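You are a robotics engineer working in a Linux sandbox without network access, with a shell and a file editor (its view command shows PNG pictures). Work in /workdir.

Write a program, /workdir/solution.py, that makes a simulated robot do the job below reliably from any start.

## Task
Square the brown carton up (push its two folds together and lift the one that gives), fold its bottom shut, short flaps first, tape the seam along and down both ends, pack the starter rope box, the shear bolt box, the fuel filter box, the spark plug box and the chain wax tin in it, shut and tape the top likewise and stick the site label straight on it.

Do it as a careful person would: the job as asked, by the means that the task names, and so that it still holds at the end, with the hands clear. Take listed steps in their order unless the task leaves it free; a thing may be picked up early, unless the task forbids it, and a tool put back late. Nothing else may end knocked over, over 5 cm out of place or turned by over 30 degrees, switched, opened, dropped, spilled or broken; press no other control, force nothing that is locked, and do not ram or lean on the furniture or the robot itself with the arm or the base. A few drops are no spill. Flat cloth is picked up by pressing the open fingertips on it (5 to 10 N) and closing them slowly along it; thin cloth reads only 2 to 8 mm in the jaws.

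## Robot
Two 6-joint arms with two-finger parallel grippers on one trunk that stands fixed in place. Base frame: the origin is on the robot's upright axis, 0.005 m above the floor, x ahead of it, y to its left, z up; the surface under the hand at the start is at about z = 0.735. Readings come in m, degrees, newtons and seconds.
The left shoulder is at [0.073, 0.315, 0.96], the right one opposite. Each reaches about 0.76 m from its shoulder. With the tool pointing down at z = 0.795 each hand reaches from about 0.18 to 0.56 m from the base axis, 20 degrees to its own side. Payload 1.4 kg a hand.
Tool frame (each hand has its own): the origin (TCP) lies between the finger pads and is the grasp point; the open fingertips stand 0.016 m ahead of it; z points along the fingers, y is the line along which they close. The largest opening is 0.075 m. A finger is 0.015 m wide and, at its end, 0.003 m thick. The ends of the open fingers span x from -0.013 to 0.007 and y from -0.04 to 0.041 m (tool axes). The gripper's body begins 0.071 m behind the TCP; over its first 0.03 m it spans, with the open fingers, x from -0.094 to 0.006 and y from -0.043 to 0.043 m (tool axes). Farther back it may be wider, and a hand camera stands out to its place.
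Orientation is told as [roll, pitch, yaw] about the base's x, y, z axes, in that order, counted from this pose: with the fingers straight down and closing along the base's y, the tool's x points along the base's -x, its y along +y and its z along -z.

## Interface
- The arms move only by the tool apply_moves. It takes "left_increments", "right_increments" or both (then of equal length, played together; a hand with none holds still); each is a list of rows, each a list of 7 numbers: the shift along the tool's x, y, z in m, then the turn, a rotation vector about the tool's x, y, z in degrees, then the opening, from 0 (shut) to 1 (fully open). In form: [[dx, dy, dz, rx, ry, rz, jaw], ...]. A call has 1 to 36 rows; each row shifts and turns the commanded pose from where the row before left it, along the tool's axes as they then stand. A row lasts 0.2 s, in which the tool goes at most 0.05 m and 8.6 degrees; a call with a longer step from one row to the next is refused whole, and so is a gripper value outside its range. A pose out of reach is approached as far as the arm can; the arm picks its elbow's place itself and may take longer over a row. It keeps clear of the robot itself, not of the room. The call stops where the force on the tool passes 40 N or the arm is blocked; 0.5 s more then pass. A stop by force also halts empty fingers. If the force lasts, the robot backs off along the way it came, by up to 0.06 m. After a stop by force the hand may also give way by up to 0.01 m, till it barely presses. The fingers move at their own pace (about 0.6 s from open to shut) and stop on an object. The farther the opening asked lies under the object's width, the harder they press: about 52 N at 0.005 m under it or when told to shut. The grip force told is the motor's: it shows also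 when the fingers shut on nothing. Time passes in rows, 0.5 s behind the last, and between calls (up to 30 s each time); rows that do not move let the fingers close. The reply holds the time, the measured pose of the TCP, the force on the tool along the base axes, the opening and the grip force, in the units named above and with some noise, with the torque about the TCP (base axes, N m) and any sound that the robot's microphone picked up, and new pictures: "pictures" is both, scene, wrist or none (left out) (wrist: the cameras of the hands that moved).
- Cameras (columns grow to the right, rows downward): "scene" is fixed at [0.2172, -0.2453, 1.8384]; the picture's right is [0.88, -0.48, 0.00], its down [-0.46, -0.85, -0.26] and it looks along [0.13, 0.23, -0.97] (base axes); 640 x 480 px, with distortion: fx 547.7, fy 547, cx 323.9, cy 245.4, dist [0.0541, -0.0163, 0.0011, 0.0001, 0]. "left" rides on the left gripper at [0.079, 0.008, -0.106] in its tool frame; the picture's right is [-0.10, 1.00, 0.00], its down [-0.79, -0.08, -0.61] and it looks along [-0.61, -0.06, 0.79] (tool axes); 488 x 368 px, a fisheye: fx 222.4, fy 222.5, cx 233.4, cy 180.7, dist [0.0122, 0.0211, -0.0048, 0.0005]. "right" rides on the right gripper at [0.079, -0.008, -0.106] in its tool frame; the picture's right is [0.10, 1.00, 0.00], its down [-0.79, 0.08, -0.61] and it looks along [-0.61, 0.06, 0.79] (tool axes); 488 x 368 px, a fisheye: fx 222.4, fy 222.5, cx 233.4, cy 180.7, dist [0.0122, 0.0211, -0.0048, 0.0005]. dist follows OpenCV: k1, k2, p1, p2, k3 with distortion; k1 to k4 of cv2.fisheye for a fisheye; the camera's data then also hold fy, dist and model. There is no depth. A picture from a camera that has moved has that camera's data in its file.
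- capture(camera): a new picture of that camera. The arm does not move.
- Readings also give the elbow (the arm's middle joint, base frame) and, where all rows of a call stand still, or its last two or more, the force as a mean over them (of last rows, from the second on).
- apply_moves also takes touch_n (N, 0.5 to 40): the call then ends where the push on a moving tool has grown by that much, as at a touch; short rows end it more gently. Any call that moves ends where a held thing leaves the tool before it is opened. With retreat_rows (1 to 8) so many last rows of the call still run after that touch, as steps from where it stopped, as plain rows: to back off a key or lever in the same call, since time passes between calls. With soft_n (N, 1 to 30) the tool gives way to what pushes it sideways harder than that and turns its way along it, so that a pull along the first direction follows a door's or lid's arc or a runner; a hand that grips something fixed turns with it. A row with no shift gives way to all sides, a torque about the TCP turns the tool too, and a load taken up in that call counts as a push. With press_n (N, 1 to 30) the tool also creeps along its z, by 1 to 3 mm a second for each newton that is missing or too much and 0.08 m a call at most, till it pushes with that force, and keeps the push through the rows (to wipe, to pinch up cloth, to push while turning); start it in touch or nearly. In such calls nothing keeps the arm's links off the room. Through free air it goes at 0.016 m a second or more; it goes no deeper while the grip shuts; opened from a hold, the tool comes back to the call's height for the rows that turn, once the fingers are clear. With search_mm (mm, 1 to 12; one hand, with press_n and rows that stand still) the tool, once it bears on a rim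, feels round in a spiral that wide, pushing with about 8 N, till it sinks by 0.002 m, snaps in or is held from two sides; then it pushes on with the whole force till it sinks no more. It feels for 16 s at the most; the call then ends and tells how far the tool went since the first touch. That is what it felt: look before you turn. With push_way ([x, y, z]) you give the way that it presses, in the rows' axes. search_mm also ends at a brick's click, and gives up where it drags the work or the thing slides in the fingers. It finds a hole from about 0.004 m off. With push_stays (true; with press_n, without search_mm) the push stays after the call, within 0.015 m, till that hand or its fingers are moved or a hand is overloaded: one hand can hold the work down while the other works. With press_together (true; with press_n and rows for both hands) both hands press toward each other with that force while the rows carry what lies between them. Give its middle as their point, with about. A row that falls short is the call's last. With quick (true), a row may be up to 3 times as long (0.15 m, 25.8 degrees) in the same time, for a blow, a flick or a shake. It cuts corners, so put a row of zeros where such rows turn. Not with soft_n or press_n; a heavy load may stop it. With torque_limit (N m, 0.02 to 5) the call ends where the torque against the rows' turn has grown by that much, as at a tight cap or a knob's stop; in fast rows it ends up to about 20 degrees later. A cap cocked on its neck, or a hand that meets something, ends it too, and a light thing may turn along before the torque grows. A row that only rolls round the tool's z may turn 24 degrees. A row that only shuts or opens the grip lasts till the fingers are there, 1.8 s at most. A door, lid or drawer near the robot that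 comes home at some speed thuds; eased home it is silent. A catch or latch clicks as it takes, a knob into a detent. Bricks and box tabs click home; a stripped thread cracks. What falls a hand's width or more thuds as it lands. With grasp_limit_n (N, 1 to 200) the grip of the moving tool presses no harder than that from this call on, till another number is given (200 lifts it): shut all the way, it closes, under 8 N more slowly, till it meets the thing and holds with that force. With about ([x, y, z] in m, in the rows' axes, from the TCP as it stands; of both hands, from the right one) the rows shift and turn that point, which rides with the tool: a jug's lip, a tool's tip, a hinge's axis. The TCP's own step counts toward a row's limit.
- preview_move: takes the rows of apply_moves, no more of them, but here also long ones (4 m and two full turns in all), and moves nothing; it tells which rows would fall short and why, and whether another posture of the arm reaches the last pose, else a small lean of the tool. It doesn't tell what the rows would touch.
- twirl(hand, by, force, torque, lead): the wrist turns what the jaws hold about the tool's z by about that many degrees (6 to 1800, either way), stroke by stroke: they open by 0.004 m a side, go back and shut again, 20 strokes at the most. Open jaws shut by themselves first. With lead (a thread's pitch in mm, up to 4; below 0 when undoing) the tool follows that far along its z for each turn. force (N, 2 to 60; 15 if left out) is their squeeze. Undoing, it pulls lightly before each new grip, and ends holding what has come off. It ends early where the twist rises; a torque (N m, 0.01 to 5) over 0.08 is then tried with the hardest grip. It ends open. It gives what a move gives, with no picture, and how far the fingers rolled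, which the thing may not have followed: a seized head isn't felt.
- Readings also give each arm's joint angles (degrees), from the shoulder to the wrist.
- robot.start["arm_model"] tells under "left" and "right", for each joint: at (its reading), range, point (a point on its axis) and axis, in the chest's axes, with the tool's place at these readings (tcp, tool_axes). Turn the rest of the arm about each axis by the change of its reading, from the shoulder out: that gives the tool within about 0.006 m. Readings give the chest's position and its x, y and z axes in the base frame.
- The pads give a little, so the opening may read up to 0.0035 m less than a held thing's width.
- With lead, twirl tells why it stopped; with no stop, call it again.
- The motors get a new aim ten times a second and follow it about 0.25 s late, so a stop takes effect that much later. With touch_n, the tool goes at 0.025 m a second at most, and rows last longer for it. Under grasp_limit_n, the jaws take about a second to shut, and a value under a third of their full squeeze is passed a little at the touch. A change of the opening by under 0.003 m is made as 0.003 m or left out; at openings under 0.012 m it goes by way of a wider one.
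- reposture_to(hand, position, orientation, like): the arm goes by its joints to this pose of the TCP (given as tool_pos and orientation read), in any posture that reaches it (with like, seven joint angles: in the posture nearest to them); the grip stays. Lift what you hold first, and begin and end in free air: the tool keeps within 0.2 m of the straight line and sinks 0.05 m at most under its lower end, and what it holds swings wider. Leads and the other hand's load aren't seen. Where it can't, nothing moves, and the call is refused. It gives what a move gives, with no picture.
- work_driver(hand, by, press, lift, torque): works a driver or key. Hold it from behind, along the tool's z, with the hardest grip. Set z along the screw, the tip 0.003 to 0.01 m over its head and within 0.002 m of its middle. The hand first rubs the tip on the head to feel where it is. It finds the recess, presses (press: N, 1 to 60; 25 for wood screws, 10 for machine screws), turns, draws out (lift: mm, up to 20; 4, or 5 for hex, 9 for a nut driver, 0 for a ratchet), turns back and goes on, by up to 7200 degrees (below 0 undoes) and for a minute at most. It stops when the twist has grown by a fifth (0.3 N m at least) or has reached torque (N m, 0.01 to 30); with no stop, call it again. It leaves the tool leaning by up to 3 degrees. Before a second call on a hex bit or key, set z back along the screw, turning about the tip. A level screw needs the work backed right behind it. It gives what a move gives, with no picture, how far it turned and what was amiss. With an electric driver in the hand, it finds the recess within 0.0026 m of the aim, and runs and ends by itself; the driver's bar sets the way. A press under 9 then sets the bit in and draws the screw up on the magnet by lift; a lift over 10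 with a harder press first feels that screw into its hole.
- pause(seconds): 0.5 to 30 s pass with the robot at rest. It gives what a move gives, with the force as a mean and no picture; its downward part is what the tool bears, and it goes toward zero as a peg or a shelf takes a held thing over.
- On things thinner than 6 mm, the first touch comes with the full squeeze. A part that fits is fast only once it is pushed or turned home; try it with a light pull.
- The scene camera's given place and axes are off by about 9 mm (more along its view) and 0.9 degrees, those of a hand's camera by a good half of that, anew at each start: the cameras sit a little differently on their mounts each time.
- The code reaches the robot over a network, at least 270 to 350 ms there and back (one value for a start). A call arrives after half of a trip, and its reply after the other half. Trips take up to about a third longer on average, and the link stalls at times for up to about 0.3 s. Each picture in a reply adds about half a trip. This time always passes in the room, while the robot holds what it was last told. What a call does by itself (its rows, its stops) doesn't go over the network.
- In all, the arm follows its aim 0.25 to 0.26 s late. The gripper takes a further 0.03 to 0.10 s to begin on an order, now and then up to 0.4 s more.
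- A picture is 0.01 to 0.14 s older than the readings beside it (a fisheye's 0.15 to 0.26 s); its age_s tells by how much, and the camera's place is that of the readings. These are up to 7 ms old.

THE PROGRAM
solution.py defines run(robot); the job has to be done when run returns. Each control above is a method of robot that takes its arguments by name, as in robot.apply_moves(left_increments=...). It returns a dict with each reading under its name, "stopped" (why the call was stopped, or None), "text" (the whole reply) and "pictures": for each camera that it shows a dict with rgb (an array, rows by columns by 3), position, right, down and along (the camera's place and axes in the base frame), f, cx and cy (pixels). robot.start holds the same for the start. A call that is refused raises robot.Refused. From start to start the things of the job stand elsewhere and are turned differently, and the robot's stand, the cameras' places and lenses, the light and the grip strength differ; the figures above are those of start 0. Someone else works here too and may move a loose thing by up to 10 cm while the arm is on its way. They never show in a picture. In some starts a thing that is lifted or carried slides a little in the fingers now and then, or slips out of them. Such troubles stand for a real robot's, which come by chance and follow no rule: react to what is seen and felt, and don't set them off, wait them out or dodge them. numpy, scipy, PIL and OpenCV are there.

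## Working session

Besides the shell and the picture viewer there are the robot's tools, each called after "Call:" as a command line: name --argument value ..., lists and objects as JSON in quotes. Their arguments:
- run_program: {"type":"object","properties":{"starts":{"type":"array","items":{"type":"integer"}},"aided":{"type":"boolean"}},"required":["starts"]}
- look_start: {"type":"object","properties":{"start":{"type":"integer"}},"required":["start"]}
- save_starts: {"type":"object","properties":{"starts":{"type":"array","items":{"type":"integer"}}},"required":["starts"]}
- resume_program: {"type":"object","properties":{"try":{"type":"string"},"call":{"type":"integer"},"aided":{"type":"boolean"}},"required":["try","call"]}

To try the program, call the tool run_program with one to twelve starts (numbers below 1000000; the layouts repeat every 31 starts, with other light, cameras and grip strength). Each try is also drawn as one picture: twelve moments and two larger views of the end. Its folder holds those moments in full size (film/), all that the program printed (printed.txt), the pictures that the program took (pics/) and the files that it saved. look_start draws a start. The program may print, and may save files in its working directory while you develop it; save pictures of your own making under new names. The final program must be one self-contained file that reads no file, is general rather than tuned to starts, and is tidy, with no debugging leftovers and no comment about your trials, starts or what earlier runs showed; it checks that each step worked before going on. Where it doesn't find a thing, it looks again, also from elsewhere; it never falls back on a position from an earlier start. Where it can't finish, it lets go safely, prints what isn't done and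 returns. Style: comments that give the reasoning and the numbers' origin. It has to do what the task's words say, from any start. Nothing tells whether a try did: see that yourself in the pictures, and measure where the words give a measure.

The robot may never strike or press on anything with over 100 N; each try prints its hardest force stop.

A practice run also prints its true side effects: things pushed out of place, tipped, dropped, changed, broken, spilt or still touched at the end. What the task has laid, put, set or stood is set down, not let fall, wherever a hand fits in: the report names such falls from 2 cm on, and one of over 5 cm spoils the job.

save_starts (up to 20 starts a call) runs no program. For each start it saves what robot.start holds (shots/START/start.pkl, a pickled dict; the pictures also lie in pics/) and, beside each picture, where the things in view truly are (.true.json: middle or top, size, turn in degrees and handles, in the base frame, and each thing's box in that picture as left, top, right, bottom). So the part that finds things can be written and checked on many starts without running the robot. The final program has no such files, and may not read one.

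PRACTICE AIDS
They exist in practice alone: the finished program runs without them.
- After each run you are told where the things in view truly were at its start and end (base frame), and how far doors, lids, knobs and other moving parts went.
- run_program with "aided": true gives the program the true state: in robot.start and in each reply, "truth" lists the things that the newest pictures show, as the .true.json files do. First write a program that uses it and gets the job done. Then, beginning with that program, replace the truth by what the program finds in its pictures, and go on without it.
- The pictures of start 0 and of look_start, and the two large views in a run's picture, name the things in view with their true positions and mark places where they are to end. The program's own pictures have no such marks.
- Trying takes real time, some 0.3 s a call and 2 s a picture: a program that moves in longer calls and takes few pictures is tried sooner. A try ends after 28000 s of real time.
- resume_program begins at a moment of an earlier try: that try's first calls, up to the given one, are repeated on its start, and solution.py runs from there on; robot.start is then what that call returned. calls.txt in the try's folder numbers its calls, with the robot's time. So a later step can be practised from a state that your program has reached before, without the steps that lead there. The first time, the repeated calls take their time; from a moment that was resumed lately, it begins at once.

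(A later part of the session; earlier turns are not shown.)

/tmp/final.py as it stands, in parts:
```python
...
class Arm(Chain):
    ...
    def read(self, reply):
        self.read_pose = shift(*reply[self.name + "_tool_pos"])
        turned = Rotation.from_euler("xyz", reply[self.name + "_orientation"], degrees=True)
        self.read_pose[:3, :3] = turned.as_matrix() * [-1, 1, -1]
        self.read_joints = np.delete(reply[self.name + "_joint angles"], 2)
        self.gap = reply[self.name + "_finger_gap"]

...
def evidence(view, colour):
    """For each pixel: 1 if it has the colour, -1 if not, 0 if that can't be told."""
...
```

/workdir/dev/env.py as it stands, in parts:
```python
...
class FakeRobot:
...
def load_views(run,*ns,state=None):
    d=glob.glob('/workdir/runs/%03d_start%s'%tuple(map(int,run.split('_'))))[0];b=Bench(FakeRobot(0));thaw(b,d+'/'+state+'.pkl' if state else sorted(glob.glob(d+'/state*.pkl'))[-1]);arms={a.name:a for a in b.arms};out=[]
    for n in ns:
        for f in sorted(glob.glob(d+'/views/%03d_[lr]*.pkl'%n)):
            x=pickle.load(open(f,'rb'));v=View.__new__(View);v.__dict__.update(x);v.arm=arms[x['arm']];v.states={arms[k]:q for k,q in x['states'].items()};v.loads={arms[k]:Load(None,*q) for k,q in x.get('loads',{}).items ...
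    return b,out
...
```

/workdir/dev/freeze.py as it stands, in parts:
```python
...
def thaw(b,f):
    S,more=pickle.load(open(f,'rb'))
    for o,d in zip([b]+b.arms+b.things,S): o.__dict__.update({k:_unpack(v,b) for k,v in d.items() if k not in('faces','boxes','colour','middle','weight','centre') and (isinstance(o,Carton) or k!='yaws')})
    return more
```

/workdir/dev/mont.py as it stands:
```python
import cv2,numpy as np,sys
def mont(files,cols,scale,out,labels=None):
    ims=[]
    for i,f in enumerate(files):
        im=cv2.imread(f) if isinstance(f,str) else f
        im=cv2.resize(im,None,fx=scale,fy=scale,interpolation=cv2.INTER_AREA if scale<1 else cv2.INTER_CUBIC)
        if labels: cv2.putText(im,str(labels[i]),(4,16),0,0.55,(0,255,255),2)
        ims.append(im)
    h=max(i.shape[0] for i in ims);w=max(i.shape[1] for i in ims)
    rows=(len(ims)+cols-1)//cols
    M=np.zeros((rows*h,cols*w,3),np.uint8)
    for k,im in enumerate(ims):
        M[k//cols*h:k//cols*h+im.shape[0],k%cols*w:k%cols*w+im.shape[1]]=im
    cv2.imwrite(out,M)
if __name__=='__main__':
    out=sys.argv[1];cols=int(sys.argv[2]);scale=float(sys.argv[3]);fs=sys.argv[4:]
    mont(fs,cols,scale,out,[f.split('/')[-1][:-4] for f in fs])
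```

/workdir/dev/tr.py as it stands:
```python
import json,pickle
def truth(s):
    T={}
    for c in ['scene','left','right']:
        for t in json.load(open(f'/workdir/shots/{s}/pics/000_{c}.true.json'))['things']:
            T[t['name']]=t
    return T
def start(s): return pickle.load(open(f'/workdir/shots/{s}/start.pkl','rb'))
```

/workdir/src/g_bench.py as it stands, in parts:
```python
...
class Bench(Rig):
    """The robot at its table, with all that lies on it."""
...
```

```bash
cd /workdir; cat src/e_sight.py; cat dev/env.py
```

```text
# ---------------------------------------------------------------- finding things in pictures

# Colours with the table taken as neutral grey of brightness 1: the hue and how far it may be off,
# the least and greatest saturation, and the least brightness.
COLOURS = {"card": (31, 7, 0.25, 0.6, 0.35), "roll": (24, 14, 0.45, 1, 0.45),
           "blue": (220, 20, 0.22, 1, 0.6), "red": (0, 11, 0.28, 1, 0.5),
           "green": (124, 30, 0.22, 1, 0.4), "yellow": (47, 8, 0.36, 1, 0.6),
           "orange": (20, 7, 0.36, 1, 0.6), "handle": (0, 15, 0.22, 1, 0.45),
           "white": (0, 360, -1, 0.16, 1.3), "table": (0, 360, -1, 0.09, 0.62)}


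def ramp(value, width):
    return np.clip(value / width, -1, 1)


def sample(image, pixels):
    """An image's values at pixels of any shape; zero outside."""
    grid = np.float32(pixels).reshape(len(pixels), -1, 2)
    values = cv2.remap(image, grid, None, cv2.INTER_LINEAR)
    return values.reshape(pixels.shape[:-1] + image.shape[2:])


def rims(faces, count=6):
    """Points round each face, close enough together for a fisheye's bent lines."""
    shares = (np.arange(count) / count)[:, None]
    points = faces[:, :, None] + (np.roll(faces, -1, 1) - faces)[:, :, None] * shares
    return points.reshape(len(faces), 4 * count, 3)


def silhouette(view, faces):
    mask = np.zeros(view.rgb.shape[:2], np.uint8)
    points = apply(view.inverse, rims(faces))
    points = points[points[..., 2].max(1) > 0]
    # The part of a face that is behind the camera is cut off, by drawing it toward the foremost point.
    foremost = np.take_along_axis(points, points[..., 2:].argmax(1)[:, None], 1)
    behind = np.minimum(points[..., 2:], 0)
    for outline in view.pixels(points + (foremost - points) * behind / (behind - foremost[..., 2:])):
        cv2.fillPoly(mask, [np.int32(outline * 16)], 1, shift=4)
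    return mask


def unhidden(view):
    """1 where a picture shows the room, 0 where it shows the robot, a load or the lens's rim."""
    rows, columns = view.rgb.shape[:2]
    hidden = np.uint8(norm(np.dstack(np.meshgrid(range(columns), range(rows))) - view.centre)
                      > 1.08 * view.focal[0])
    for arm, (_, gap) in view.states.items():
        frames = arm.links(view.joints(arm))
        wedge = np.array([[a[i - 1], a[i], b[i], b[i - 1]] for a, b in zip(FINGER, FINGER[1:])
                          for i in range(4)]) + gap / 2 * Y
        hidden |= silhouette(view, apply(frames[-1], np.vstack([wedge, wedge * [1, -1, 1], PALM])))
        balls = moved(view.inverse, body_balls(frames))
        for ball in balls[(balls[:, 3] > 0.01) & (balls[:, 2] > balls[:, 3])]:
            size = view.focal[0] * np.arcsin(ball[3] / norm(ball[:3]))
            cv2.circle(hidden, np.int32(view.pixels(ball[:3])).tolist(), int(size), 1, -1)
    for arm, load in view.loads.items():
        for pose, half in load.blocks:
            hidden |= silhouette(view, apply(arm.links(view.joints(arm))[-1] @ pose, CUBE * half))
    return 1 - cv2.dilate(hidden, np.ones((9, 9)))


def balance(views):
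    """Learn the table's colour in one camera: the bluish grey among all that is seen at its height."""
    ground = np.mgrid[0.3:0.62:0.01, -0.45:0.45:0.01, 0:1].reshape(3, -1).T
    shown = np.vstack([sample(view.rgb * unhidden(view)[..., None], view.project(ground))
                       for view in views]).astype(float)
    shown = shown[shown.min(1) > 50]
    warmth = (shown[:, 0] - shown[:, 2]) / shown.sum(1)
    low, high = np.percentile(warmth, [8, 40])
    return np.median(shown[(warmth > low) & (warmth < high)], axis=0)


def prepare(view):
    if not view.maps:
        view.maps["hsv"] = cv2.cvtColor(np.float32(view.rgb / view.arm.grey), cv2.COLOR_RGB2HSV)
        view.maps["hsv"][view.rgb.min(-1) > 225, 1] = 0  # overexposed, it has lost the light's tint
        view.maps["unhidden"] = unhidden(view)


def evidence(view, colour):
    """For each pixel: 1 if it has the colour, -1 if not, 0 if that can't be told."""
    prepare(view)
    if colour == "gun":
        return np.maximum(evidence(view, "handle"), evidence(view, "roll"))
    if colour not in view.maps:
        hue, saturation, value = np.moveaxis(view.maps["hsv"], -1, 0)
        middle, off, least, most, bright = COLOURS[colour]
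        found = np.min([ramp(off - np.abs(wrap(hue - middle)), 3), ramp(value - bright, 0.15),
                        ramp(saturation - least, 0.1)], axis=0)
        pale = ramp(most + 0.04 * (most == 1) - saturation, 0.04)
        # What is too deep a brown for card may be tape on it as well as the roll beside it.
        found = np.minimum(found, np.maximum(pale, 0) if colour == "card" else pale)
        # Closing wipes out print and slits.
        found = cv2.morphologyEx(np.float32(found), cv2.MORPH_CLOSE, np.ones((5, 5)))
        view.maps[colour] = found * view.maps["unhidden"]
    return view.maps[colour]


def coloured(views, colour, faces, but=CUBE[:0]):
    """Whether some faces show a colour, from -1 to 1, where some others would not cover them."""
    said = np.concatenate([evidence(view, colour)[silhouette(view, faces) > silhouette(view, but)]
                           for view in views])
    return said.sum() / (np.abs(said).sum() + 30)


# The ground plan on which things are looked for: somewhat more than the arms can reach.
CELL = 0.005
GROUND = np.dstack(np.mgrid[0.05:0.95:CELL, -0.85:0.85:CELL])


def from_above(views, colour, height):
    """What the views say of a colour on a level plane; only what lies in it shows alike in all."""
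    plane = np.dstack([GROUND, np.full(GROUND.shape[:2], height)])
    said = np.array([sample(evidence(view, colour), view.project(plane))
                     / norm(plane - view.pose[:3, 3]) ** 2 for view in views])
    return np.float32(said.sum(0) / (np.abs(said).sum(0) + 0.3))


def likely_places(plan, faces, yaws):
    """(score, x, y, yaw) for each yaw, best first: where the faces, seen from above, lie on the
    colour and have none of it round them."""
    reach = int(norm(faces[..., :2]).max() / CELL) + 4
    places = []
    for yaw in yaws:
        inside = np.zeros((2 * reach + 1,) * 2, np.float32)
        for face in apply(turn(Z, yaw), faces):
            cv2.fillPoly(inside, [np.int32((face[:, 1::-1] / CELL + reach) * 16)], 1, shift=4)
        around = cv2.dilate(inside, np.ones((7, 7))) - inside
        score = cv2.filter2D(plan, -1, inside / inside.sum() - around / around.sum(),
                             borderType=cv2.BORDER_CONSTANT) / 2
        places.append((score.max(), *GROUND.reshape(-1, 2)[score.argmax()], yaw))
    return sorted(places, reverse=True)


def covering(views, colour, faces, x, y, yaw):
    """Shift and turn some faces from a rough place until they cover the most of a colour."""
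    def uncovered(v):
        return -sum(evidence(view, colour)[silhouette(view, apply(placed(v[0], v[1], 0, v[2]), faces)) > 0].sum()
                    for view in views)

    simplex = [x, y, yaw] + np.eye(4, 3) * [0.04, 0.04, 15]
    return minimize(uncovered, simplex[-1], method="Nelder-Mead",
                    options={"initial_simplex": simplex, "maxfev": 50}).x


def outline_misses(view, colour, faces, reach, in_sight):
    """Along a model's outline: which of its rim points show, their outward normals and lengths in
    the picture, and how far out (in pixels; nan if nowhere near) the colour ends there."""
    ends = view.project(rims(faces, 12))
    middles = ends[:, 1::2].reshape(-1, 2)
    along = (np.roll(ends[:, ::2], -1, 1) - ends[:, ::2]).reshape(-1, 2)
    normals = unit(along[:, ::-1] * [1, -1])
    mask = np.float32(cv2.morphologyEx(silhouette(view, faces), cv2.MORPH_CLOSE, np.ones((9, 9))))
    sides = sample(mask, middles - 1.5 * normals) - sample(mask, middles + 1.5 * normals)
    shows = np.flatnonzero((np.abs(sides) > 0.6) & (sample(in_sight, middles) > 0))
    if not len(shows):
        return shows, np.zeros((0, 2)), np.zeros(0), np.zeros(0)
    normals = normals[shows] * np.sign(sides[shows, None])
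    steps = np.arange(-reach - 3, reach + 3.1, 0.5)
    profile = sample(evidence(view, colour), middles[shows, None] + steps[:, None] * normals[:, None])
    runs = cv2.blur(profile, (5, 1))
    inner, outer = runs[:, 3:-9], -runs[:, 9:-3]
    edge = (inner + outer) * (np.minimum(inner, outer) > 0.25)
    best = (edge * (1 - 0.25 * (steps[6:-6] / max(reach, 8)) ** 2)).argmax(1)
    misses = np.where(edge.max(1) > 0, steps[6:-6][best], np.nan)
    return shows, normals, np.minimum(norm(along[shows]), 25), misses


Fit = namedtuple("Fit", "values match shown doubt")
# How far from the outline, in pixels, the edges are sought in each round of a fit.
FROM_AFAR = (30, 25, 20, 14, 10, 7, 5, 4, 3, 3)


def unscreened(view, point, blocks):
    """1 where a picture shows neither the robot nor one of the blocks that are nearer than a point."""
    prepare(view)
    mask, eye = view.maps["unhidden"], view.pose[:3, 3]
    for pose, half in blocks:
        if norm(pose[:3, 3] - eye) < norm(point - eye):
            mask = mask & ~silhouette(view, apply(pose, CUBE * half))
    return mask


def fit(views, model, values, doubt, reaches=FROM_AFAR[3:], screens=()):
    """Adjust a model's values until its outlines lie on the colours' edges in all the views.

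    model(values) gives {colour: faces}. match is the share of the outline that lies within two
    pixels of an edge, shown the outline's length in pixels, doubt what is left of the first doubt.
    """
    first, doubt = np.array(values, float), np.array(doubt, float)
    values = first.copy()
    middle = np.vstack(list(model(values).values())).mean((0, 1))
    sights = [unscreened(view, middle, screens) for view in views]
    for reach in reaches:
        parts = model(values)
        varied = [model(values + change) for change in np.diag(doubt * 1e-3)]
        normal, slope = np.eye(len(values)), (first - values) / doubt
        matched = shown = 0.0
        for colour, faces in parts.items():
            points = np.array([rims(each[colour], 12)[:, 1::2].reshape(-1, 3)
                               for each in [parts] + varied])
            for view, in_sight in zip(views, sights):
                shows, normals, lengths, misses = outline_misses(view, colour, faces, max(reach, 6), in_sight)
                pixels = view.project(points[:, shows])
                effect = ((pixels[1:] - pixels[0]) * normals).sum(-1) / 1e-3
                # About every 20 pixels of outline count as one measurement good to a pixel; close
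                # by, where a pixel is under 1.5 mm, that is the unit instead.
                size = np.maximum(0.0015 * view.focal[0] / norm(points[0, shows] - view.pose[:3, 3]), 1)
                lengths = lengths / size
                weights = np.nan_to_num(lengths / 20 / (size ** 2 + (2.5 * misses / reach) ** 2))
                normal += effect * weights @ effect.T
                slope += effect @ (weights * np.nan_to_num(misses))
                matched += lengths[np.abs(misses) <= 2 * size].sum()
                shown += lengths.sum()
        values += np.linalg.solve(normal, slope) * doubt
    return Fit(values, matched / max(shown, 1), shown, np.sqrt(np.diag(inv(normal))) * doubt)
# exec'd by offline scripts: loads src + helpers
import sys,glob,pickle,time,os,json
sys.path.insert(0,'/workdir/dev')
for _f in sorted(glob.glob('/workdir/src/*.py')): exec(compile(open(_f).read(),_f,'exec'))
from tr import truth,start
from mont import mont
np.set_printoptions(precision=3,suppress=True,linewidth=200)
def load_survey(s,cal=True):
    d=glob.glob('/workdir/runs/042_start%d'%s)[0];st,A=pickle.load(open(d+'/survey.pkl','rb'));arms={}
    for n,a in A.items():
        arms[n]=Arm(n,start(s));arms[n].__dict__.update({k:x for k,x in a.items() if k!='shoulder'})
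    views=[]
    for x in st:
        v=View.__new__(View);v.__dict__.update(x);v.arm=arms[x['arm']];v.states={arms[n]:q for n,q in x['states'].items()};v.loads={};views.append(v)
    arms=list(arms.values())
    if cal:
        for a,(z,m,sh,cl) in zip(arms,pickle.load(open(d+'/cal.pkl','rb'))): a.zero_error=z;a.mount=m;a.shoulder=shift(*sh-.74*Z);a.cloud=cl-.74*Z
    for v in views: v.place()
    for a in arms: a.grey=balance([v for v in views if v.arm is a])
    return views,arms,d
def drawpoly(im,v,P,col,k=1,closed=True):
    P=np.asarray(P,float);Q=np.vstack([np.linspace(a,b,8) for a,b in zip(P,np.roll(P,-1,0))]);uv=v.pixels(apply(inv(v.pose),Q))
    cv2.polylines(im,[np.int32(((uv+.5)*k-.5)*16)],True,col,1,cv2.LINE_AA,4)
def big(v,k): return cv2.resize(v.rgb[...,::-1],None,fx=k,fy=k,interpolation=cv2.INTER_CUBIC)

def outline(im,v,faces,col=(255,0,255)):
    cv2.drawContours(im,cv2.findContours(silhouette(v,faces),cv2.RETR_LIST,cv2.CHAIN_APPROX_NONE)[0],-1,col,1)
class FakeRobot:
    class Refused(Exception): pass
    def __init__(s,n): s.start=start(n)
def replay_survey(s):
    views,arms,d=load_survey(s,False);b=Bench(FakeRobot(s));b.left,b.right=b.arms=arms;it=iter(views)
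    for v in views:v.maps={}
    b.swing=lambda *a,**k:None;b.look=lambda *a:[next(it),next(it)]
    b.survey();del b.swing,b.look;return b,views
def fake_bench(s):
    f='/workdir/dev/benches/%d.pkl'%s
    if os.path.exists(f):
        b=Bench(FakeRobot(s));thaw(b,f);return b
    b=Bench(FakeRobot(s));T=truth(s);z0=[t for t in T.values() if 'box' in t['name']][0]['foot_top_z'][0]
    for a in b.arms: a.shoulder=Chain(a.side,z0).shoulder;a.aim=Aim(a.links(SURVEY[-1])[-1],0);a.gap=0
    I=T['brown carton inside'];b.carton.pose=placed(*I['top'][:2],0,I['yaw'])@shift(.075,.045)
    for t in b.things[2:]:
        n=[k for k in T if k.endswith(t.name)]
        if n: t.pose=placed(*T[n[0]]['centre'][:2],t.height,T[n[0]]['yaw']+90*(t is b.label))
    return b
exec(open('/workdir/dev/freeze.py').read())
def LOG(*a): pass
def DBG(*a): pass
def STATE(*a): return ""
CFG={}
def dry(b,verbose=False):
    "make a bench run without a robot: moves succeed at once, things are where expected"
    global gauge,fit,coloured,colours_across
    b.rows=0
    for t in b.loose:
        if t.arm is None: t.arm=b.right if t is b.gun or t.round else b.left
    def call(control,**k):
        b.rows+=max([len(v) for n,v in k.items() if n.endswith('increments')]+[0])+4;G.n+=1
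        for a in b.arms:
            q=a.joints_for(shift(*.02*unit(a.aim.force)*(norm(a.aim.force)>18))@a.aim.pose)[0];a.read_joints=q-a.zero_error-a.strain(q,a.aim)[1]
            if a.aim.gap>0 or not a.load.blocks: a.gap=a.aim.gap
            if 'grasp_limit_n' in k and a.name+'_increments' in k and a.aim.gap==0:
                t=min([t for t in b.things if t.pose is not None],key=lambda t:distance_to(t.blocks(),np.r_[a.tip,0][None]));a.gap=getattr(t,'width',.003)
        return {'stopped':None,'heard':''}
    def move(paths,speed=.12,rest=0,**k):
        r=Rig.move(b,paths,speed,rest,**k);G.n-=1;b.rows-=4;call('',**k,**{a.name+'_increments':[] for a in paths});f=sys._getframe(1)
        return dict(r,heard='rip rip'+' snap'*('cut' in (f.f_locals.get('part'),f.f_back.f_locals.get('part'))))
    b.move=move;b.call=call;b.look=lambda *a:[None]
    Thing.refit=lambda *a,**k:True;Thing.best_fit=lambda t,*a:Fit(np.r_[t.pose[:2,3],yaw_of(t.pose),getattr(t,'corner',0),getattr(t,'flaps',np.zeros(8))[:4]],1,999,1);gauge=lambda *a:None;coloured=lambda *a:-1;colours_across=lambda v,t,l,o:np.array([[[0,0,abs(y)*20]]*2 for y in o]);fit=lambda *a:Fit(np.zeros(4),1,999,0)
    return b
def load_views(run,*ns,state=None):
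    d=glob.glob('/workdir/runs/%03d_start%s'%tuple(map(int,run.split('_'))))[0];b=Bench(FakeRobot(0));thaw(b,d+'/'+state+'.pkl' if state else sorted(glob.glob(d+'/state*.pkl'))[-1]);arms={a.name:a for a in b.arms};out=[]
    for n in ns:
        for f in sorted(glob.glob(d+'/views/%03d_[lr]*.pkl'%n)):
            x=pickle.load(open(f,'rb'));v=View.__new__(View);v.__dict__.update(x);v.arm=arms[x['arm']];v.states={arms[k]:q for k,q in x['states'].items()};v.loads={arms[k]:Load(None,*q) for k,q in x.get('loads',{}).items()};v.place();out.append(v)
    return b,out
def topview(b,extra=(),k=330):
    im=np.full((int(.95*k),int(1.6*k),3),40,np.uint8)
    def px(P): P=np.asarray(P);return np.int32(np.c_[(.85-P[:,1])*k,(.95-P[:,0])*k])
    def hull(bl): return cv2.convexHull(px(apply(bl[0],np.array(list(itertools.product((-1,1),repeat=3)))*bl[1])))
    if b.table is not None: cv2.fillPoly(im,[px(apply(b.table,TABLE_TOP[0]))],(110,110,110))
    C=dict(white=(230,230,230),card=(100,150,190),gun=(60,60,220),blue=(255,80,0),red=(0,0,255),green=(0,200,0),yellow=(0,230,230),orange=(0,130,255))
    for t in b.things:
        for bl in t.blocks(): cv2.fillPoly(im,[hull(bl)],C[t.colour])
    for bl in list(extra)+CHEST: cv2.polylines(im,[hull(bl)],True,(255,0,255),1)
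    return im
def state(run,k):
    d=glob.glob('/workdir/runs/%03d_start%s'%tuple(map(int,run.split('_'))))[0];b=Bench(FakeRobot(0));thaw(b,d+('/state%02d.pkl'%k if k!='f' else '/fail.pkl'));return b
def watch(b):
    "dry bench that prints the least distance between the arms in two-handed moves"
    m=b.move
    def mv(paths,speed=.12,**k):
        if speed<.2 and max(map(len,paths.values()))>1:
            P={a:paths.get(a,[a.aim]) for a in b.arms};n=max(map(len,P.values()));d=[]
            for i in range(n):
                l,r=(P[a][min(i,len(P[a])-1)] for a in b.arms);A,B=(arm_balls(a.links(a.joints_for(x.pose)[0]),x.gap or 0,a.load) for a,x in zip(b.arms,(l,r)))
                d.append((norm(A[:,None,:3]-B[:,:3])-A[:,3:]-B[:,3]).min())
            if min(d)<.005: print('   arms apart',np.round(np.array(d)*1e3).astype(int))
        return m(paths,speed,**k)
    b.move=mv;return b
def TRUE(*a): return ""
class G: n=0;seen={};truth={}
def INSIDE(*a): return ""
def apart(b,l,r,ld=Load(),who=False):
    A,B=(arm_balls(a.links(a.joints_for(x.pose)[0]),x.gap or 0,L) for a,x,L in zip(b.arms,(l,r),(Load(),ld)));D=norm(A[:,None,:3]-B[:,:3])-A[:,3:]-B[:,3]
    i,j=np.unravel_index(D.argmin(),D.shape)
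    return (int(D.min()*1e3),A[i,3],B[j,3]) if who else int(D.min()*1e3)
def scene_px(p,P):
    R=np.array([p['right'],p['down'],p['along']]);q=(np.asarray(P,float)-p['position'])@R.T;u=q[...,:2]/q[...,2:];r=np.minimum((u**2).sum(-1,keepdims=True),1)
    return u*(1+p['dist'][0]*r+p['dist'][1]*r*r)*[p['f'],p['fy']]+[p['cx'],p['cy']]
def scene_overlay(s,b):
    p=start(s)['pictures']['scene'];im=np.ascontiguousarray(p['rgb'][...,::-1]);z=(.96-b.left.shoulder[2,3])*Z
    for F in (apply(b.table,TABLE_TOP),apply(b.leaflet.pose,LEAFLET_SHEET)): cv2.polylines(im,[np.int32(scene_px(p,rims(F)[0]+z))],True,(255,0,255),2)
    return im
def sent(a,x):
    q=a.joints_for(x.pose)[0];return x._replace(pose=a.links(q+GIVE*a.torques(a.links(q),apply(x.pose,x.at),x.force))[-1])
```

```bash
cd /workdir; cat src/f_things.py; cat > /tmp/a.py <<'E'
exec(open('/workdir/dev/env.py').read())
b,V=load_views('152_180',30,32,34,36,state='fail')
print([a.grey for a in b.arms])
ims=[]
for v in V:
    im=np.ascontiguousarray(v.rgb[...,::-1]);ims.append(im)
for c in ('handle','roll'):
  for v in V:
    ims.append(cv2.cvtColor(np.uint8(127+127*evidence(v,c)),cv2.COLOR_GRAY2BGR))
cv2.imwrite('/workdir/v/a.png',np.vstack([np.hstack(ims[i:i+4]) for i in (0,4,8)]))
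E
python3 /tmp/a.py
```

```text
# ---------------------------------------------------------------- the things on the table

class Thing:
    """A rigid thing that lies on the table: how it looks, the room it takes, and where it is."""

    outline = 100  # pixels of it that have to show; a shorter piece fits too many other things
    floor = 0.0  # the height of what it lies on

    def __init__(self, name, colour, faces, boxes, yaws, height=0.0, weight=0.0, centre=(0, 0, 0)):
        self.name, self.colour, self.faces, self.boxes = name, colour, faces, boxes
        self.yaws = yaws  # the ways it may lie
        self.height = height  # of its frame over that
        self.weight, self.centre = weight, centre
        self.pose = None  # while it is not found yet, in a hand or packed
        self.home = None  # where it was first taken from
        self.arm = None  # the one on its side of the table
        self.neighbours = []

    def blocks(self):
        return [] if self.pose is None else [block(*box, self.pose) for box in self.boxes]

    def blocks_at_home(self):
        return [] if self.home is None else [block(*box, self.home) for box in self.boxes]

    def screens(self):
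        """The blocks of the other things that are high enough to hide a part of this one."""
        blocks = [each for other in self.neighbours for each in Thing.blocks(other)]
        return [(pose, half) for pose, half in blocks if pose[2, 3] + half[2] > 0.02]

    def facing(self, tool):
        """Of its poses that look alike, the one whose y is nearest to the tool's."""
        return self.pose

    def as_load(self, tool, pose=None):
        """What a tool will carry that grasps the thing where it lies, or holds it at a pose."""
        seat = inv(tool) @ (self.facing(tool) if pose is None else pose)
        blocks = [block(*box, seat) for box in self.boxes]
        return Load(self, self.weight, apply(seat, self.centre), seat, blocks, balls_on(blocks))

    def fit_at(self, views, x, y, yaw):
        def model(v):
            return {self.colour: apply(placed(v[0], v[1], self.floor + self.height, v[2]), self.faces)}
        return fit(views, model, [x, y, yaw], [0.02, 0.02, 12 if len(self.yaws) > 1 else 1e-3],
                   screens=self.screens())

    def take(self, values):
        self.pose = placed(*values[:2], self.floor + self.height, values[2])

    def accept(self, found):
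        """Take a fit's values if most of the outline lies on edges, which does not happen by chance;
        less will do if it only confirms what was believed."""
        stayed = self.pose is not None and norm(found.values[:2] - self.pose[:2, 3]) < 0.012
        good = found.match > (0.4 if stayed else 0.55) and found.shown > self.outline * (0.7 if stayed else 1)
        if good:
            self.take(found.values)
        return good

    def refit(self, views):
        """Correct the pose by views in which the thing should be about where it was."""
        return self.accept(self.fit_at(views, *self.pose[:2, 3], yaw_of(self.pose)))

    def guesses(self, views, free):
        level = self.floor + self.height + self.faces[..., 2].mean()
        plan = np.where(free, from_above(views, self.colour, level), -1)
        return [place for score, *place in likely_places(plan, self.faces, self.yaws)[:6] if score > 0.15]

    def fits_on(self, views, free):
        return [self.fit_at(views, *guess) for guess in self.guesses(views, free)]

    def best_fit(self, views, free):
        """Look for the thing where it was and on all the free cells of the ground plan."""
        fits = self.fits_on(views, free)
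        if self.pose is not None:
            fits.append(self.fit_at(views, *self.pose[:2, 3], yaw_of(self.pose)))
        fits = [found for found in fits
                if found.shown > 0.7 * self.outline and free[norm(GROUND - found.values[:2]) < 0.03].any()]
        return max(fits, key=self.merit, default=Fit(np.zeros(3), 0, 0, None))

    def merit(self, found):
        return found.match


class Gun(Thing):
    """The tape gun, which lies with its handle toward the robot."""

    width, grip = 0.022, 200  # of its handle; as hard as the jaws can
    pitches = 34, 28, 20, 10, 0

    def __init__(self):
        super().__init__("tape gun", "gun", np.vstack([GUN_HANDLE, GUN_ROLL]), GUN_BOXES,
                         range(-110, 71, 10), GUN_HALF, weight=4.3, centre=(0.015, -0.005, 0))

    @staticmethod
    def grasp(pitch=34):
        """Across the handle, just behind the roll. More pitch would put the camera on the handle."""
        return hand([-0.04 - 0.0012 * max(25 - pitch, 0), HANDLE_Y, -0.015], 0, pitch)

    def grasps(self):
        for pitch in self.pitches:
            yield (34 - pitch) / 3000, [Aim(shift(z=height) @ self.pose @ self.grasp(pitch), 0.05)
                                        for height in (0.08, 0)]

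    def drawing_paths(self):
        """Taken nearer to the handle's end, it cannot be lifted but drawn along the table."""
        inward = unit((self.arm.shoulder - self.pose)[:3, 3] * [1, 1, 0])
        for back, pitch, far, way in itertools.product((0.08, 0.11, 0.14), (25, 34, 44), (0.07, 0.04), (0, -40, 40)):
            grasp = self.pose @ hand([-back, HANDLE_Y, -0.01], 0, pitch)
            drawn = shift(*far * apply(turn(Z, way), inward)) @ grasp
            yield (back - far) / 20 + abs(way) / 2e4, [
                Aim(shift(z=0.06) @ grasp, 0.05), Aim(grasp, 0.05), *[Aim(grasp, 0)] * 4, Aim(drawn, 0),
                *[Aim(drawn, 0.05)] * 3, Aim(shift(z=0.06) @ drawn, 0.05)]


class Good(Thing):
    """One of the things to pack; its frame is in the middle of its foot."""

    grip = 12  # newtons; a light box is spoilt by a hard grip
    pitches = -2, -5, 1, 5, 12, -12, 24, 36, 48

    def __init__(self, name, colour, size):
        self.size = length, width, height = size
        self.width, self.round = width, length == width
        box = (-length / 2, length / 2, -width / 2, width / 2, 0, height)
        outline = circle(0, 0, length / 2) if self.round else rectangle(*box[:4])
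        super().__init__(name, colour, prism(outline, 0, height), [box],
                         [0] if self.round else range(0, 180, 30), weight=0.7, centre=height / 2 * Z)

    def facing(self, tool):
        apart = wrap(yaw_of(tool @ turn(Z, 90)) - 90 - yaw_of(self.pose))
        return self.pose @ turn(Z, apart if self.round else 180 * (abs(apart) > 90))

    def grasp(self, pitch=-3, lean=0):
        """Across its width, half way down. Held off its middle, it would swivel between the pads."""
        return hand([0.012 * sin(pitch), 0, self.size[2] / 2 + 0.002], 0, pitch, lean)

    def grasps(self):
        outward = np.degrees(np.arctan2(*(self.pose - self.arm.shoulder)[1::-1, 3]))
        yaws = outward + np.arange(-75, 76, 25) if self.round else yaw_of(self.pose) + np.array([0, 180])
        gap = min(self.width + 0.022, OPENING)
        for yaw, pitch, lean in itertools.product(yaws, self.pitches, (0, -8, 8, -16, 16)):
            rise = gap / 2 * abs(sin(lean))  # of one open finger, while the other sinks as much
            pose = placed(*self.pose[:2, 3], self.floor - rise, yaw) @ self.grasp(pitch, lean)
            if 4 * rise < self.size[2] + 0.004:
                yield (abs(pitch) / 6000 + abs(lean) / 2000 + abs(wrap(yaw - outward)) / 1e5,
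                       [Aim(shift(z=height) @ pose, gap) for height in (0.06, 0.03, 0)])

    def drawing_paths(self):
        """Two slanting fingers reach 12 mm down behind its far edge and draw it along."""
        for yaw, pitch, far, aside in itertools.product(range(0, 360, 30 if self.round else 90),
                                                        (30, 40, 46, 51, 56), (0.08, 0.05), (0, 0.25, -0.25)):
            deep, wide = np.roll(self.size[:2], yaw // 90)
            yield pitch / 1e4 + (0.08 - far) / 10 + abs(aside) / 100, [
                touching(self.pose @ turn(Z, yaw), [deep / 2 + out - way, aside * way, self.size[2] + up],
                         hand(0 * Z, 0, pitch), [0.006, 0, TIP - 0.012 / cos(pitch)], gap=wide / 2)
                for out, up, way in ((0.008, 0.05, 0), (0.008, 0, 0), (0, 0, far / 2), (0, 0, far), (0.008, 0.05, far))]


class Carton(Thing):
    """The carton, with its frame on the table under its middle. It changes shape: corner is the
    angle between its walls, flaps how far each is folded in, and tilt how it rests."""

    name, colour, height = "carton", "card", 0.0
    outline = 450  # more than one corner of it

    def __init__(self):
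        self.pose, self.neighbours = None, []
        self.yaws = range(-135, -40, 5)  # flat, it lies with its folds to the left and right
        self.corner, self.flaps, self.tilt = 2.0, np.zeros(8), turn(X, 90)
        self.taped = False  # whether the flaps at +z are

    def at(self, pose):
        """A likeness of the carton at another pose."""
        other = copy.copy(self)
        other.pose, other.flaps = pose, self.flaps.copy()
        return other

    def become(self, other):
        vars(self).update(vars(other))

    def shut(self):
        """Its likeness with the upper flaps taped down."""
        other = self.at(self.pose)
        other.corner, other.flaps[:4], other.taped = 90.0, 90, True
        return other

    def tipped(self, goal):
        """Its likeness after a quarter turn away from the robot. When it then stands, its ends are
        renamed so that +z is up."""
        other = self.at(goal)
        other.tilt = (turn(Y, 90) @ inv(ahead(self.pose)) @ self.pose @ self.tilt).round()
        if other.tilt[2, 2] < 0:
            other.tilt, other.flaps = other.tilt @ turn(Y, 180), np.roll(self.flaps, 4)
            other.corner, other.taped = 180 - self.corner, False
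        if other.tilt[2, 2] > 0:
            other.pose, other.tilt = goal @ other.tilt, np.eye(4)
        other.yaws = yaw_of(other.pose) + np.arange(-40, 41, 8)
        return other

    @property
    def stands(self):
        return self.tilt[2, 2] > 0.5

    @property
    def is_tube(self):
        """Whether it still lies on a long wall, as it did when it was flat."""
        return np.allclose(self.tilt, turn(X, 90))

    def holds(self, pose):
        return (np.abs(inv(self.pose) @ pose)[:2, 3] < [LONG / 2, SHORT / 2]).all()

    def shape(self, corner, flaps):
        faces = apply(self.tilt, carton_faces(corner, flaps))
        return faces - faces[..., 2].min() * Z

    @property
    def faces(self):
        return self.shape(self.corner, self.flaps)

    @property
    def boxes(self):
        return [np.c_[self.faces.min((0, 1)), self.faces.max((0, 1))].ravel()]

    @property
    def body(self):
        """The frame in its middle."""
        return resting(self.pose, self.tilt, carton_faces(self.corner, self.flaps))

    @property
    def top(self):
        """The frame between the hinges of the standing carton's upper long flaps."""
        return self.body @ shift(z=HEIGHT / 2)

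    def blocks(self):
        if self.pose is None:
            return []
        return [block(-length / 2, length / 2, -CARD, 0, 0, depth, self.body @ pose)
                for pose, length, depth in carton_panels(self.corner, self.flaps)]

    def fit_at(self, views, x, y, yaw):
        def model(v):
            return {"card": apply(placed(v[0], v[1], 0, v[2]),
                                  self.shape(v[3], np.r_[v[4:], self.flaps[4:]]))}
        # Shut flaps hold the walls square; the farther a flap was bent, the less sure is its angle.
        doubt = [0.03, 0.03, 10, 10 if self.flaps.max() < 80 else 0.5,
                 *np.where(self.taped, 0.01, 2 + self.flaps[:4] / 10)]
        return fit(views, model, [x, y, yaw, self.corner, *self.flaps[:4]], doubt, FROM_AFAR, self.screens())

    def take(self, values):
        super().take(values)
        self.corner, self.flaps[:4] = values[3] if values[3] > AJAR else 2.0, values[4:]
        self.yaws = values[2] + np.arange(-80, 81, 8)

    def merit(self, found):
        """Turned by a quarter it has much the same outline, so less turn counts for more."""
        return found.match - (0 if self.pose is None else abs(wrap(found.values[2] - yaw_of(self.pose))) / 900)

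    def fits_on(self, views, free):
        """Once it is no longer flat, the ground plan tells its place only roughly. Until it is
        tipped up, it may have opened by any angle."""
        if self.pose is None:
            return super().fits_on(views, free)
        other, fits = self.at(self.pose), []
        on_the_spot = [(*self.pose[:2, 3], yaw_of(self.pose) + turned) for turned in (-45, 0, 45)]
        for corner in (2, 25, 55, 85) if self.is_tube else [self.corner]:
            other.corner = corner
            fits += [other.fit_at(views, *covering(views, "card", other.faces, *guess))
                     for guess in other.guesses(views, free)[:2] + on_the_spot]
        return fits
[array([169., 164., 157.]), array([229., 232., 226.])]
```

View /workdir/v/a.png

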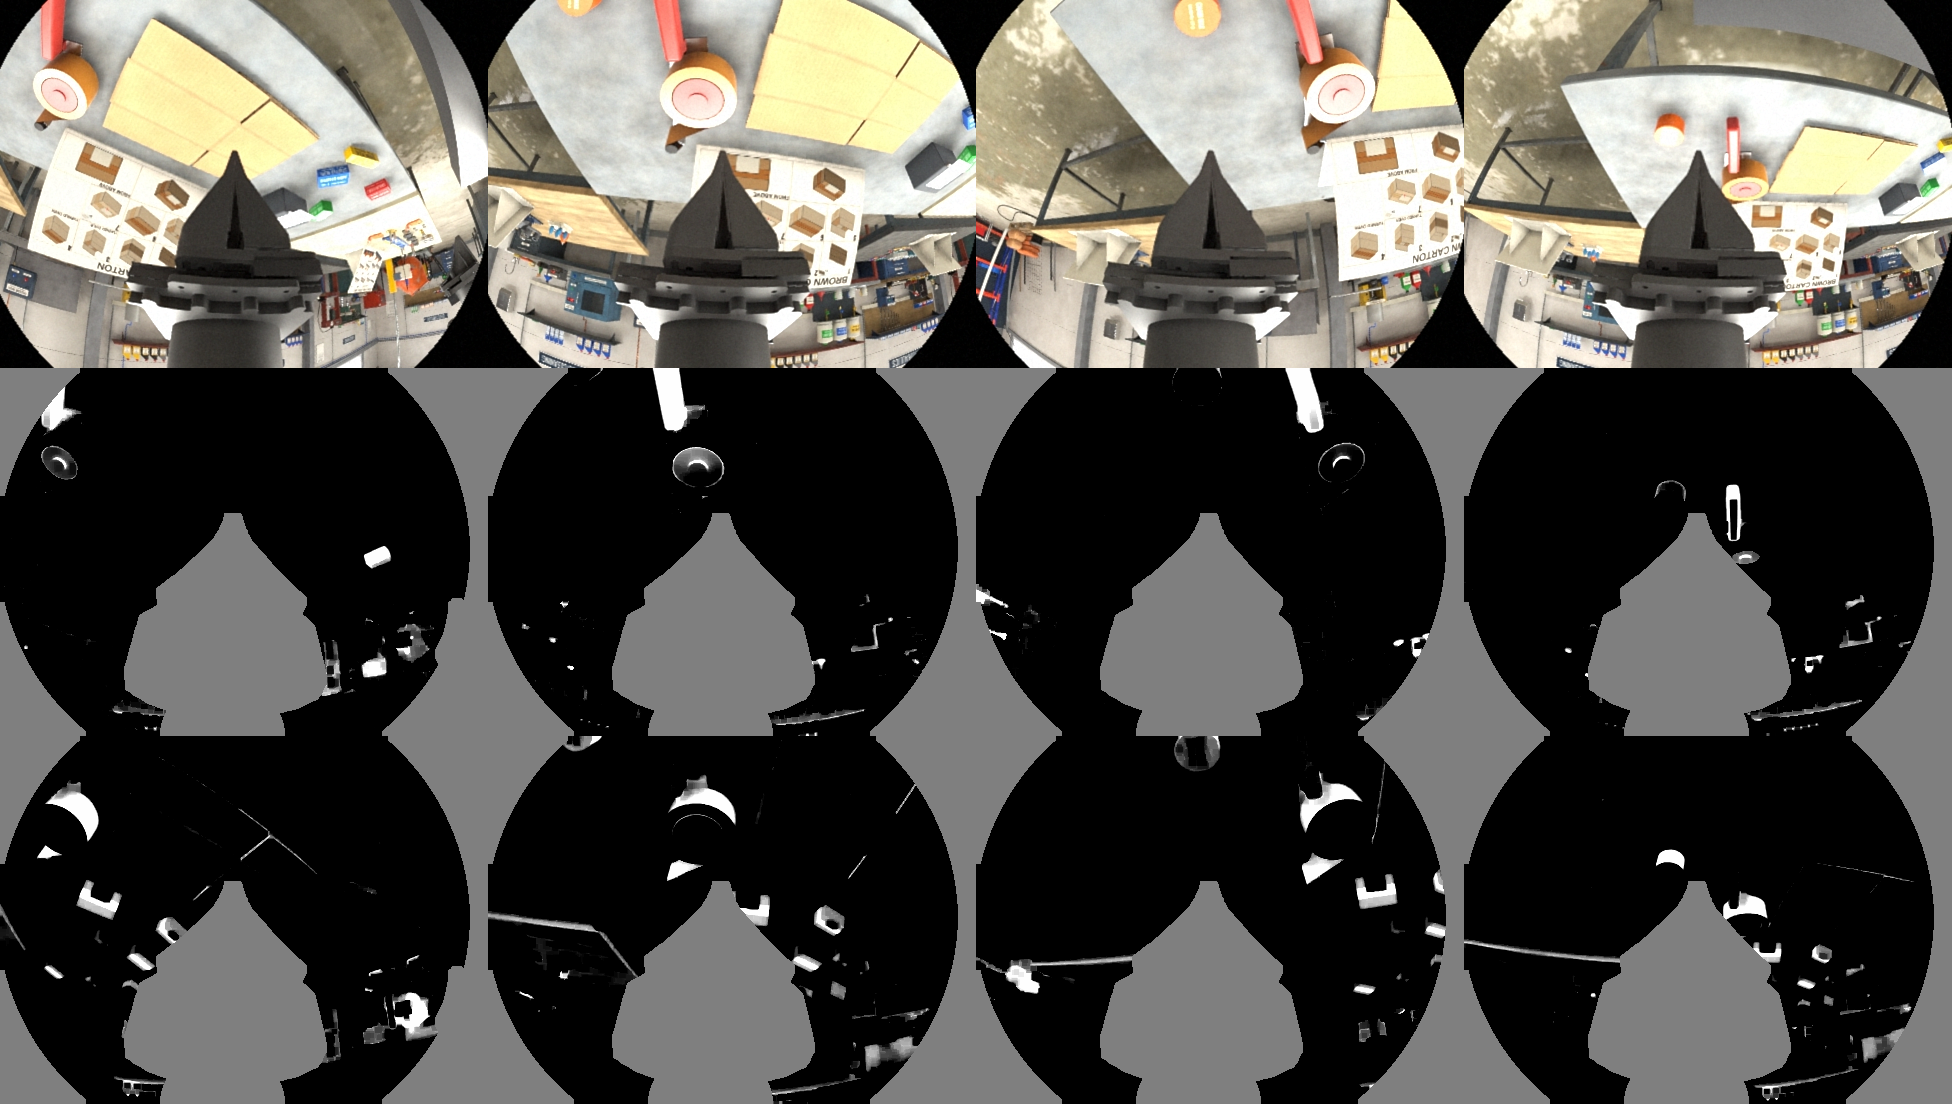

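```bash
cd /workdir; cat > /tmp/a.py <<'E'
exec(open('/workdir/dev/env.py').read())
import re
R={}
for d in sorted(glob.glob('/workdir/runs/1[0-9][0-9]_start*')):
    f=sorted(glob.glob(d+'/state*.pkl'))
    f=[x for x in f if 'state00' not in x] or glob.glob(d+'/fail.pkl')
    if not f: continue
    try:
        b=Bench(FakeRobot(0));thaw(b,f[0])
        R[int(d.split('start')[1])]=(d.split('/')[-1],[np.round(a.grey).astype(int) for a in b.arms])
    except Exception as e: pass
L=sorted([(g.max(),n,i,tuple(g)) for s,(n,G_) in R.items() for i,g in enumerate(G_)],reverse=True)
print(len(L))
for x in L[:24]: print(x[1],'LR'[x[2]],[int(c) for c in x[3]])
print('...')
for x in L[-8:]: print(x[1],'LR'[x[2]],[int(c) for c in x[3]])
print(np.percentile([x[0] for x in L],[0,5,25,50,75,90,95,100]))
E
python3 /tmp/a.py; grep -n "evidence\|coloured(\|\"hsv\"\|\.grey\|colours_across" src/*.py | grep -v "^src/e_sight"
```

```text
294
152_start180 R [229, 232, 226]
151_start168 R [189, 195, 190]
140_start75 L [158, 178, 195]
137_start66 R [165, 175, 182]
151_start168 L [177, 179, 174]
151_start173 L [152, 168, 178]
130_start32 R [154, 167, 176]
130_start32 L [139, 161, 175]
145_start130 R [163, 171, 171]
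144_start117 L [170, 171, 160]
152_start180 L [169, 164, 157]
147_start138 R [169, 166, 163]
136_start54 R [169, 168, 168]
149_start153 L [167, 168, 161]
124_start21 R [151, 159, 168]
152_start185 R [157, 162, 167]
151_start173 R [123, 150, 167]
144_start110 L [163, 167, 165]
133_start44 R [164, 167, 167]
149_start160 R [150, 158, 166]
145_start125 R [162, 163, 160]
150_start4 L [157, 162, 162]
149_start158 L [161, 158, 154]
133_start58 R [161, 161, 154]
...
141_start86 R [108, 113, 113]
133_start73 L [111, 113, 109]
151_start163 L [112, 112, 110]
147_start140 L [110, 110, 105]
144_start107 R [107, 109, 109]
130_start42 L [107, 109, 109]
126_start28 R [103, 106, 103]
126_start28 L [106, 104, 97]
[106.   116.   129.   139.5  150.75 159.7  167.35 232.  ]
src/b_motion.py:37:        self.grey = None  # the table's colour in this hand's camera
src/g_bench.py:306:            arm.grey = balance([view for view in views if view.arm is arm])
src/k_flaps.py:94:            stands = coloured(views, "card", *(apply(carton.pose, each.faces) for each in (unfolded, carton)))
src/l_taping.py:82:def colours_across(view, top, line, offsets):
src/l_taping.py:93:    blue = colours_across(views[0], bench.carton.top, seam, (-0.048, -0.012, 0.012, 0.048))[..., 2]
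src/l_taping.py:117:    browner = colours_across(views[0], carton.top, tab, (-0.012, 0.012, 0.048)) @ [1, 0, -1]
src/m_packing.py:67:        LOG(INSIDE(bench), coloured(views, good.colour, apply(path[-1].pose @ seat, good.faces)))
src/m_packing.py:68:        if coloured(views, good.colour, apply(path[-1].pose @ seat, good.faces)) < -0.3:
src/n_label.py:85:        if coloured(bench.look([left]), "white", apply(label.pose, sheet(0, 0.05, -0.03, 0.03))) > 0.5:
```

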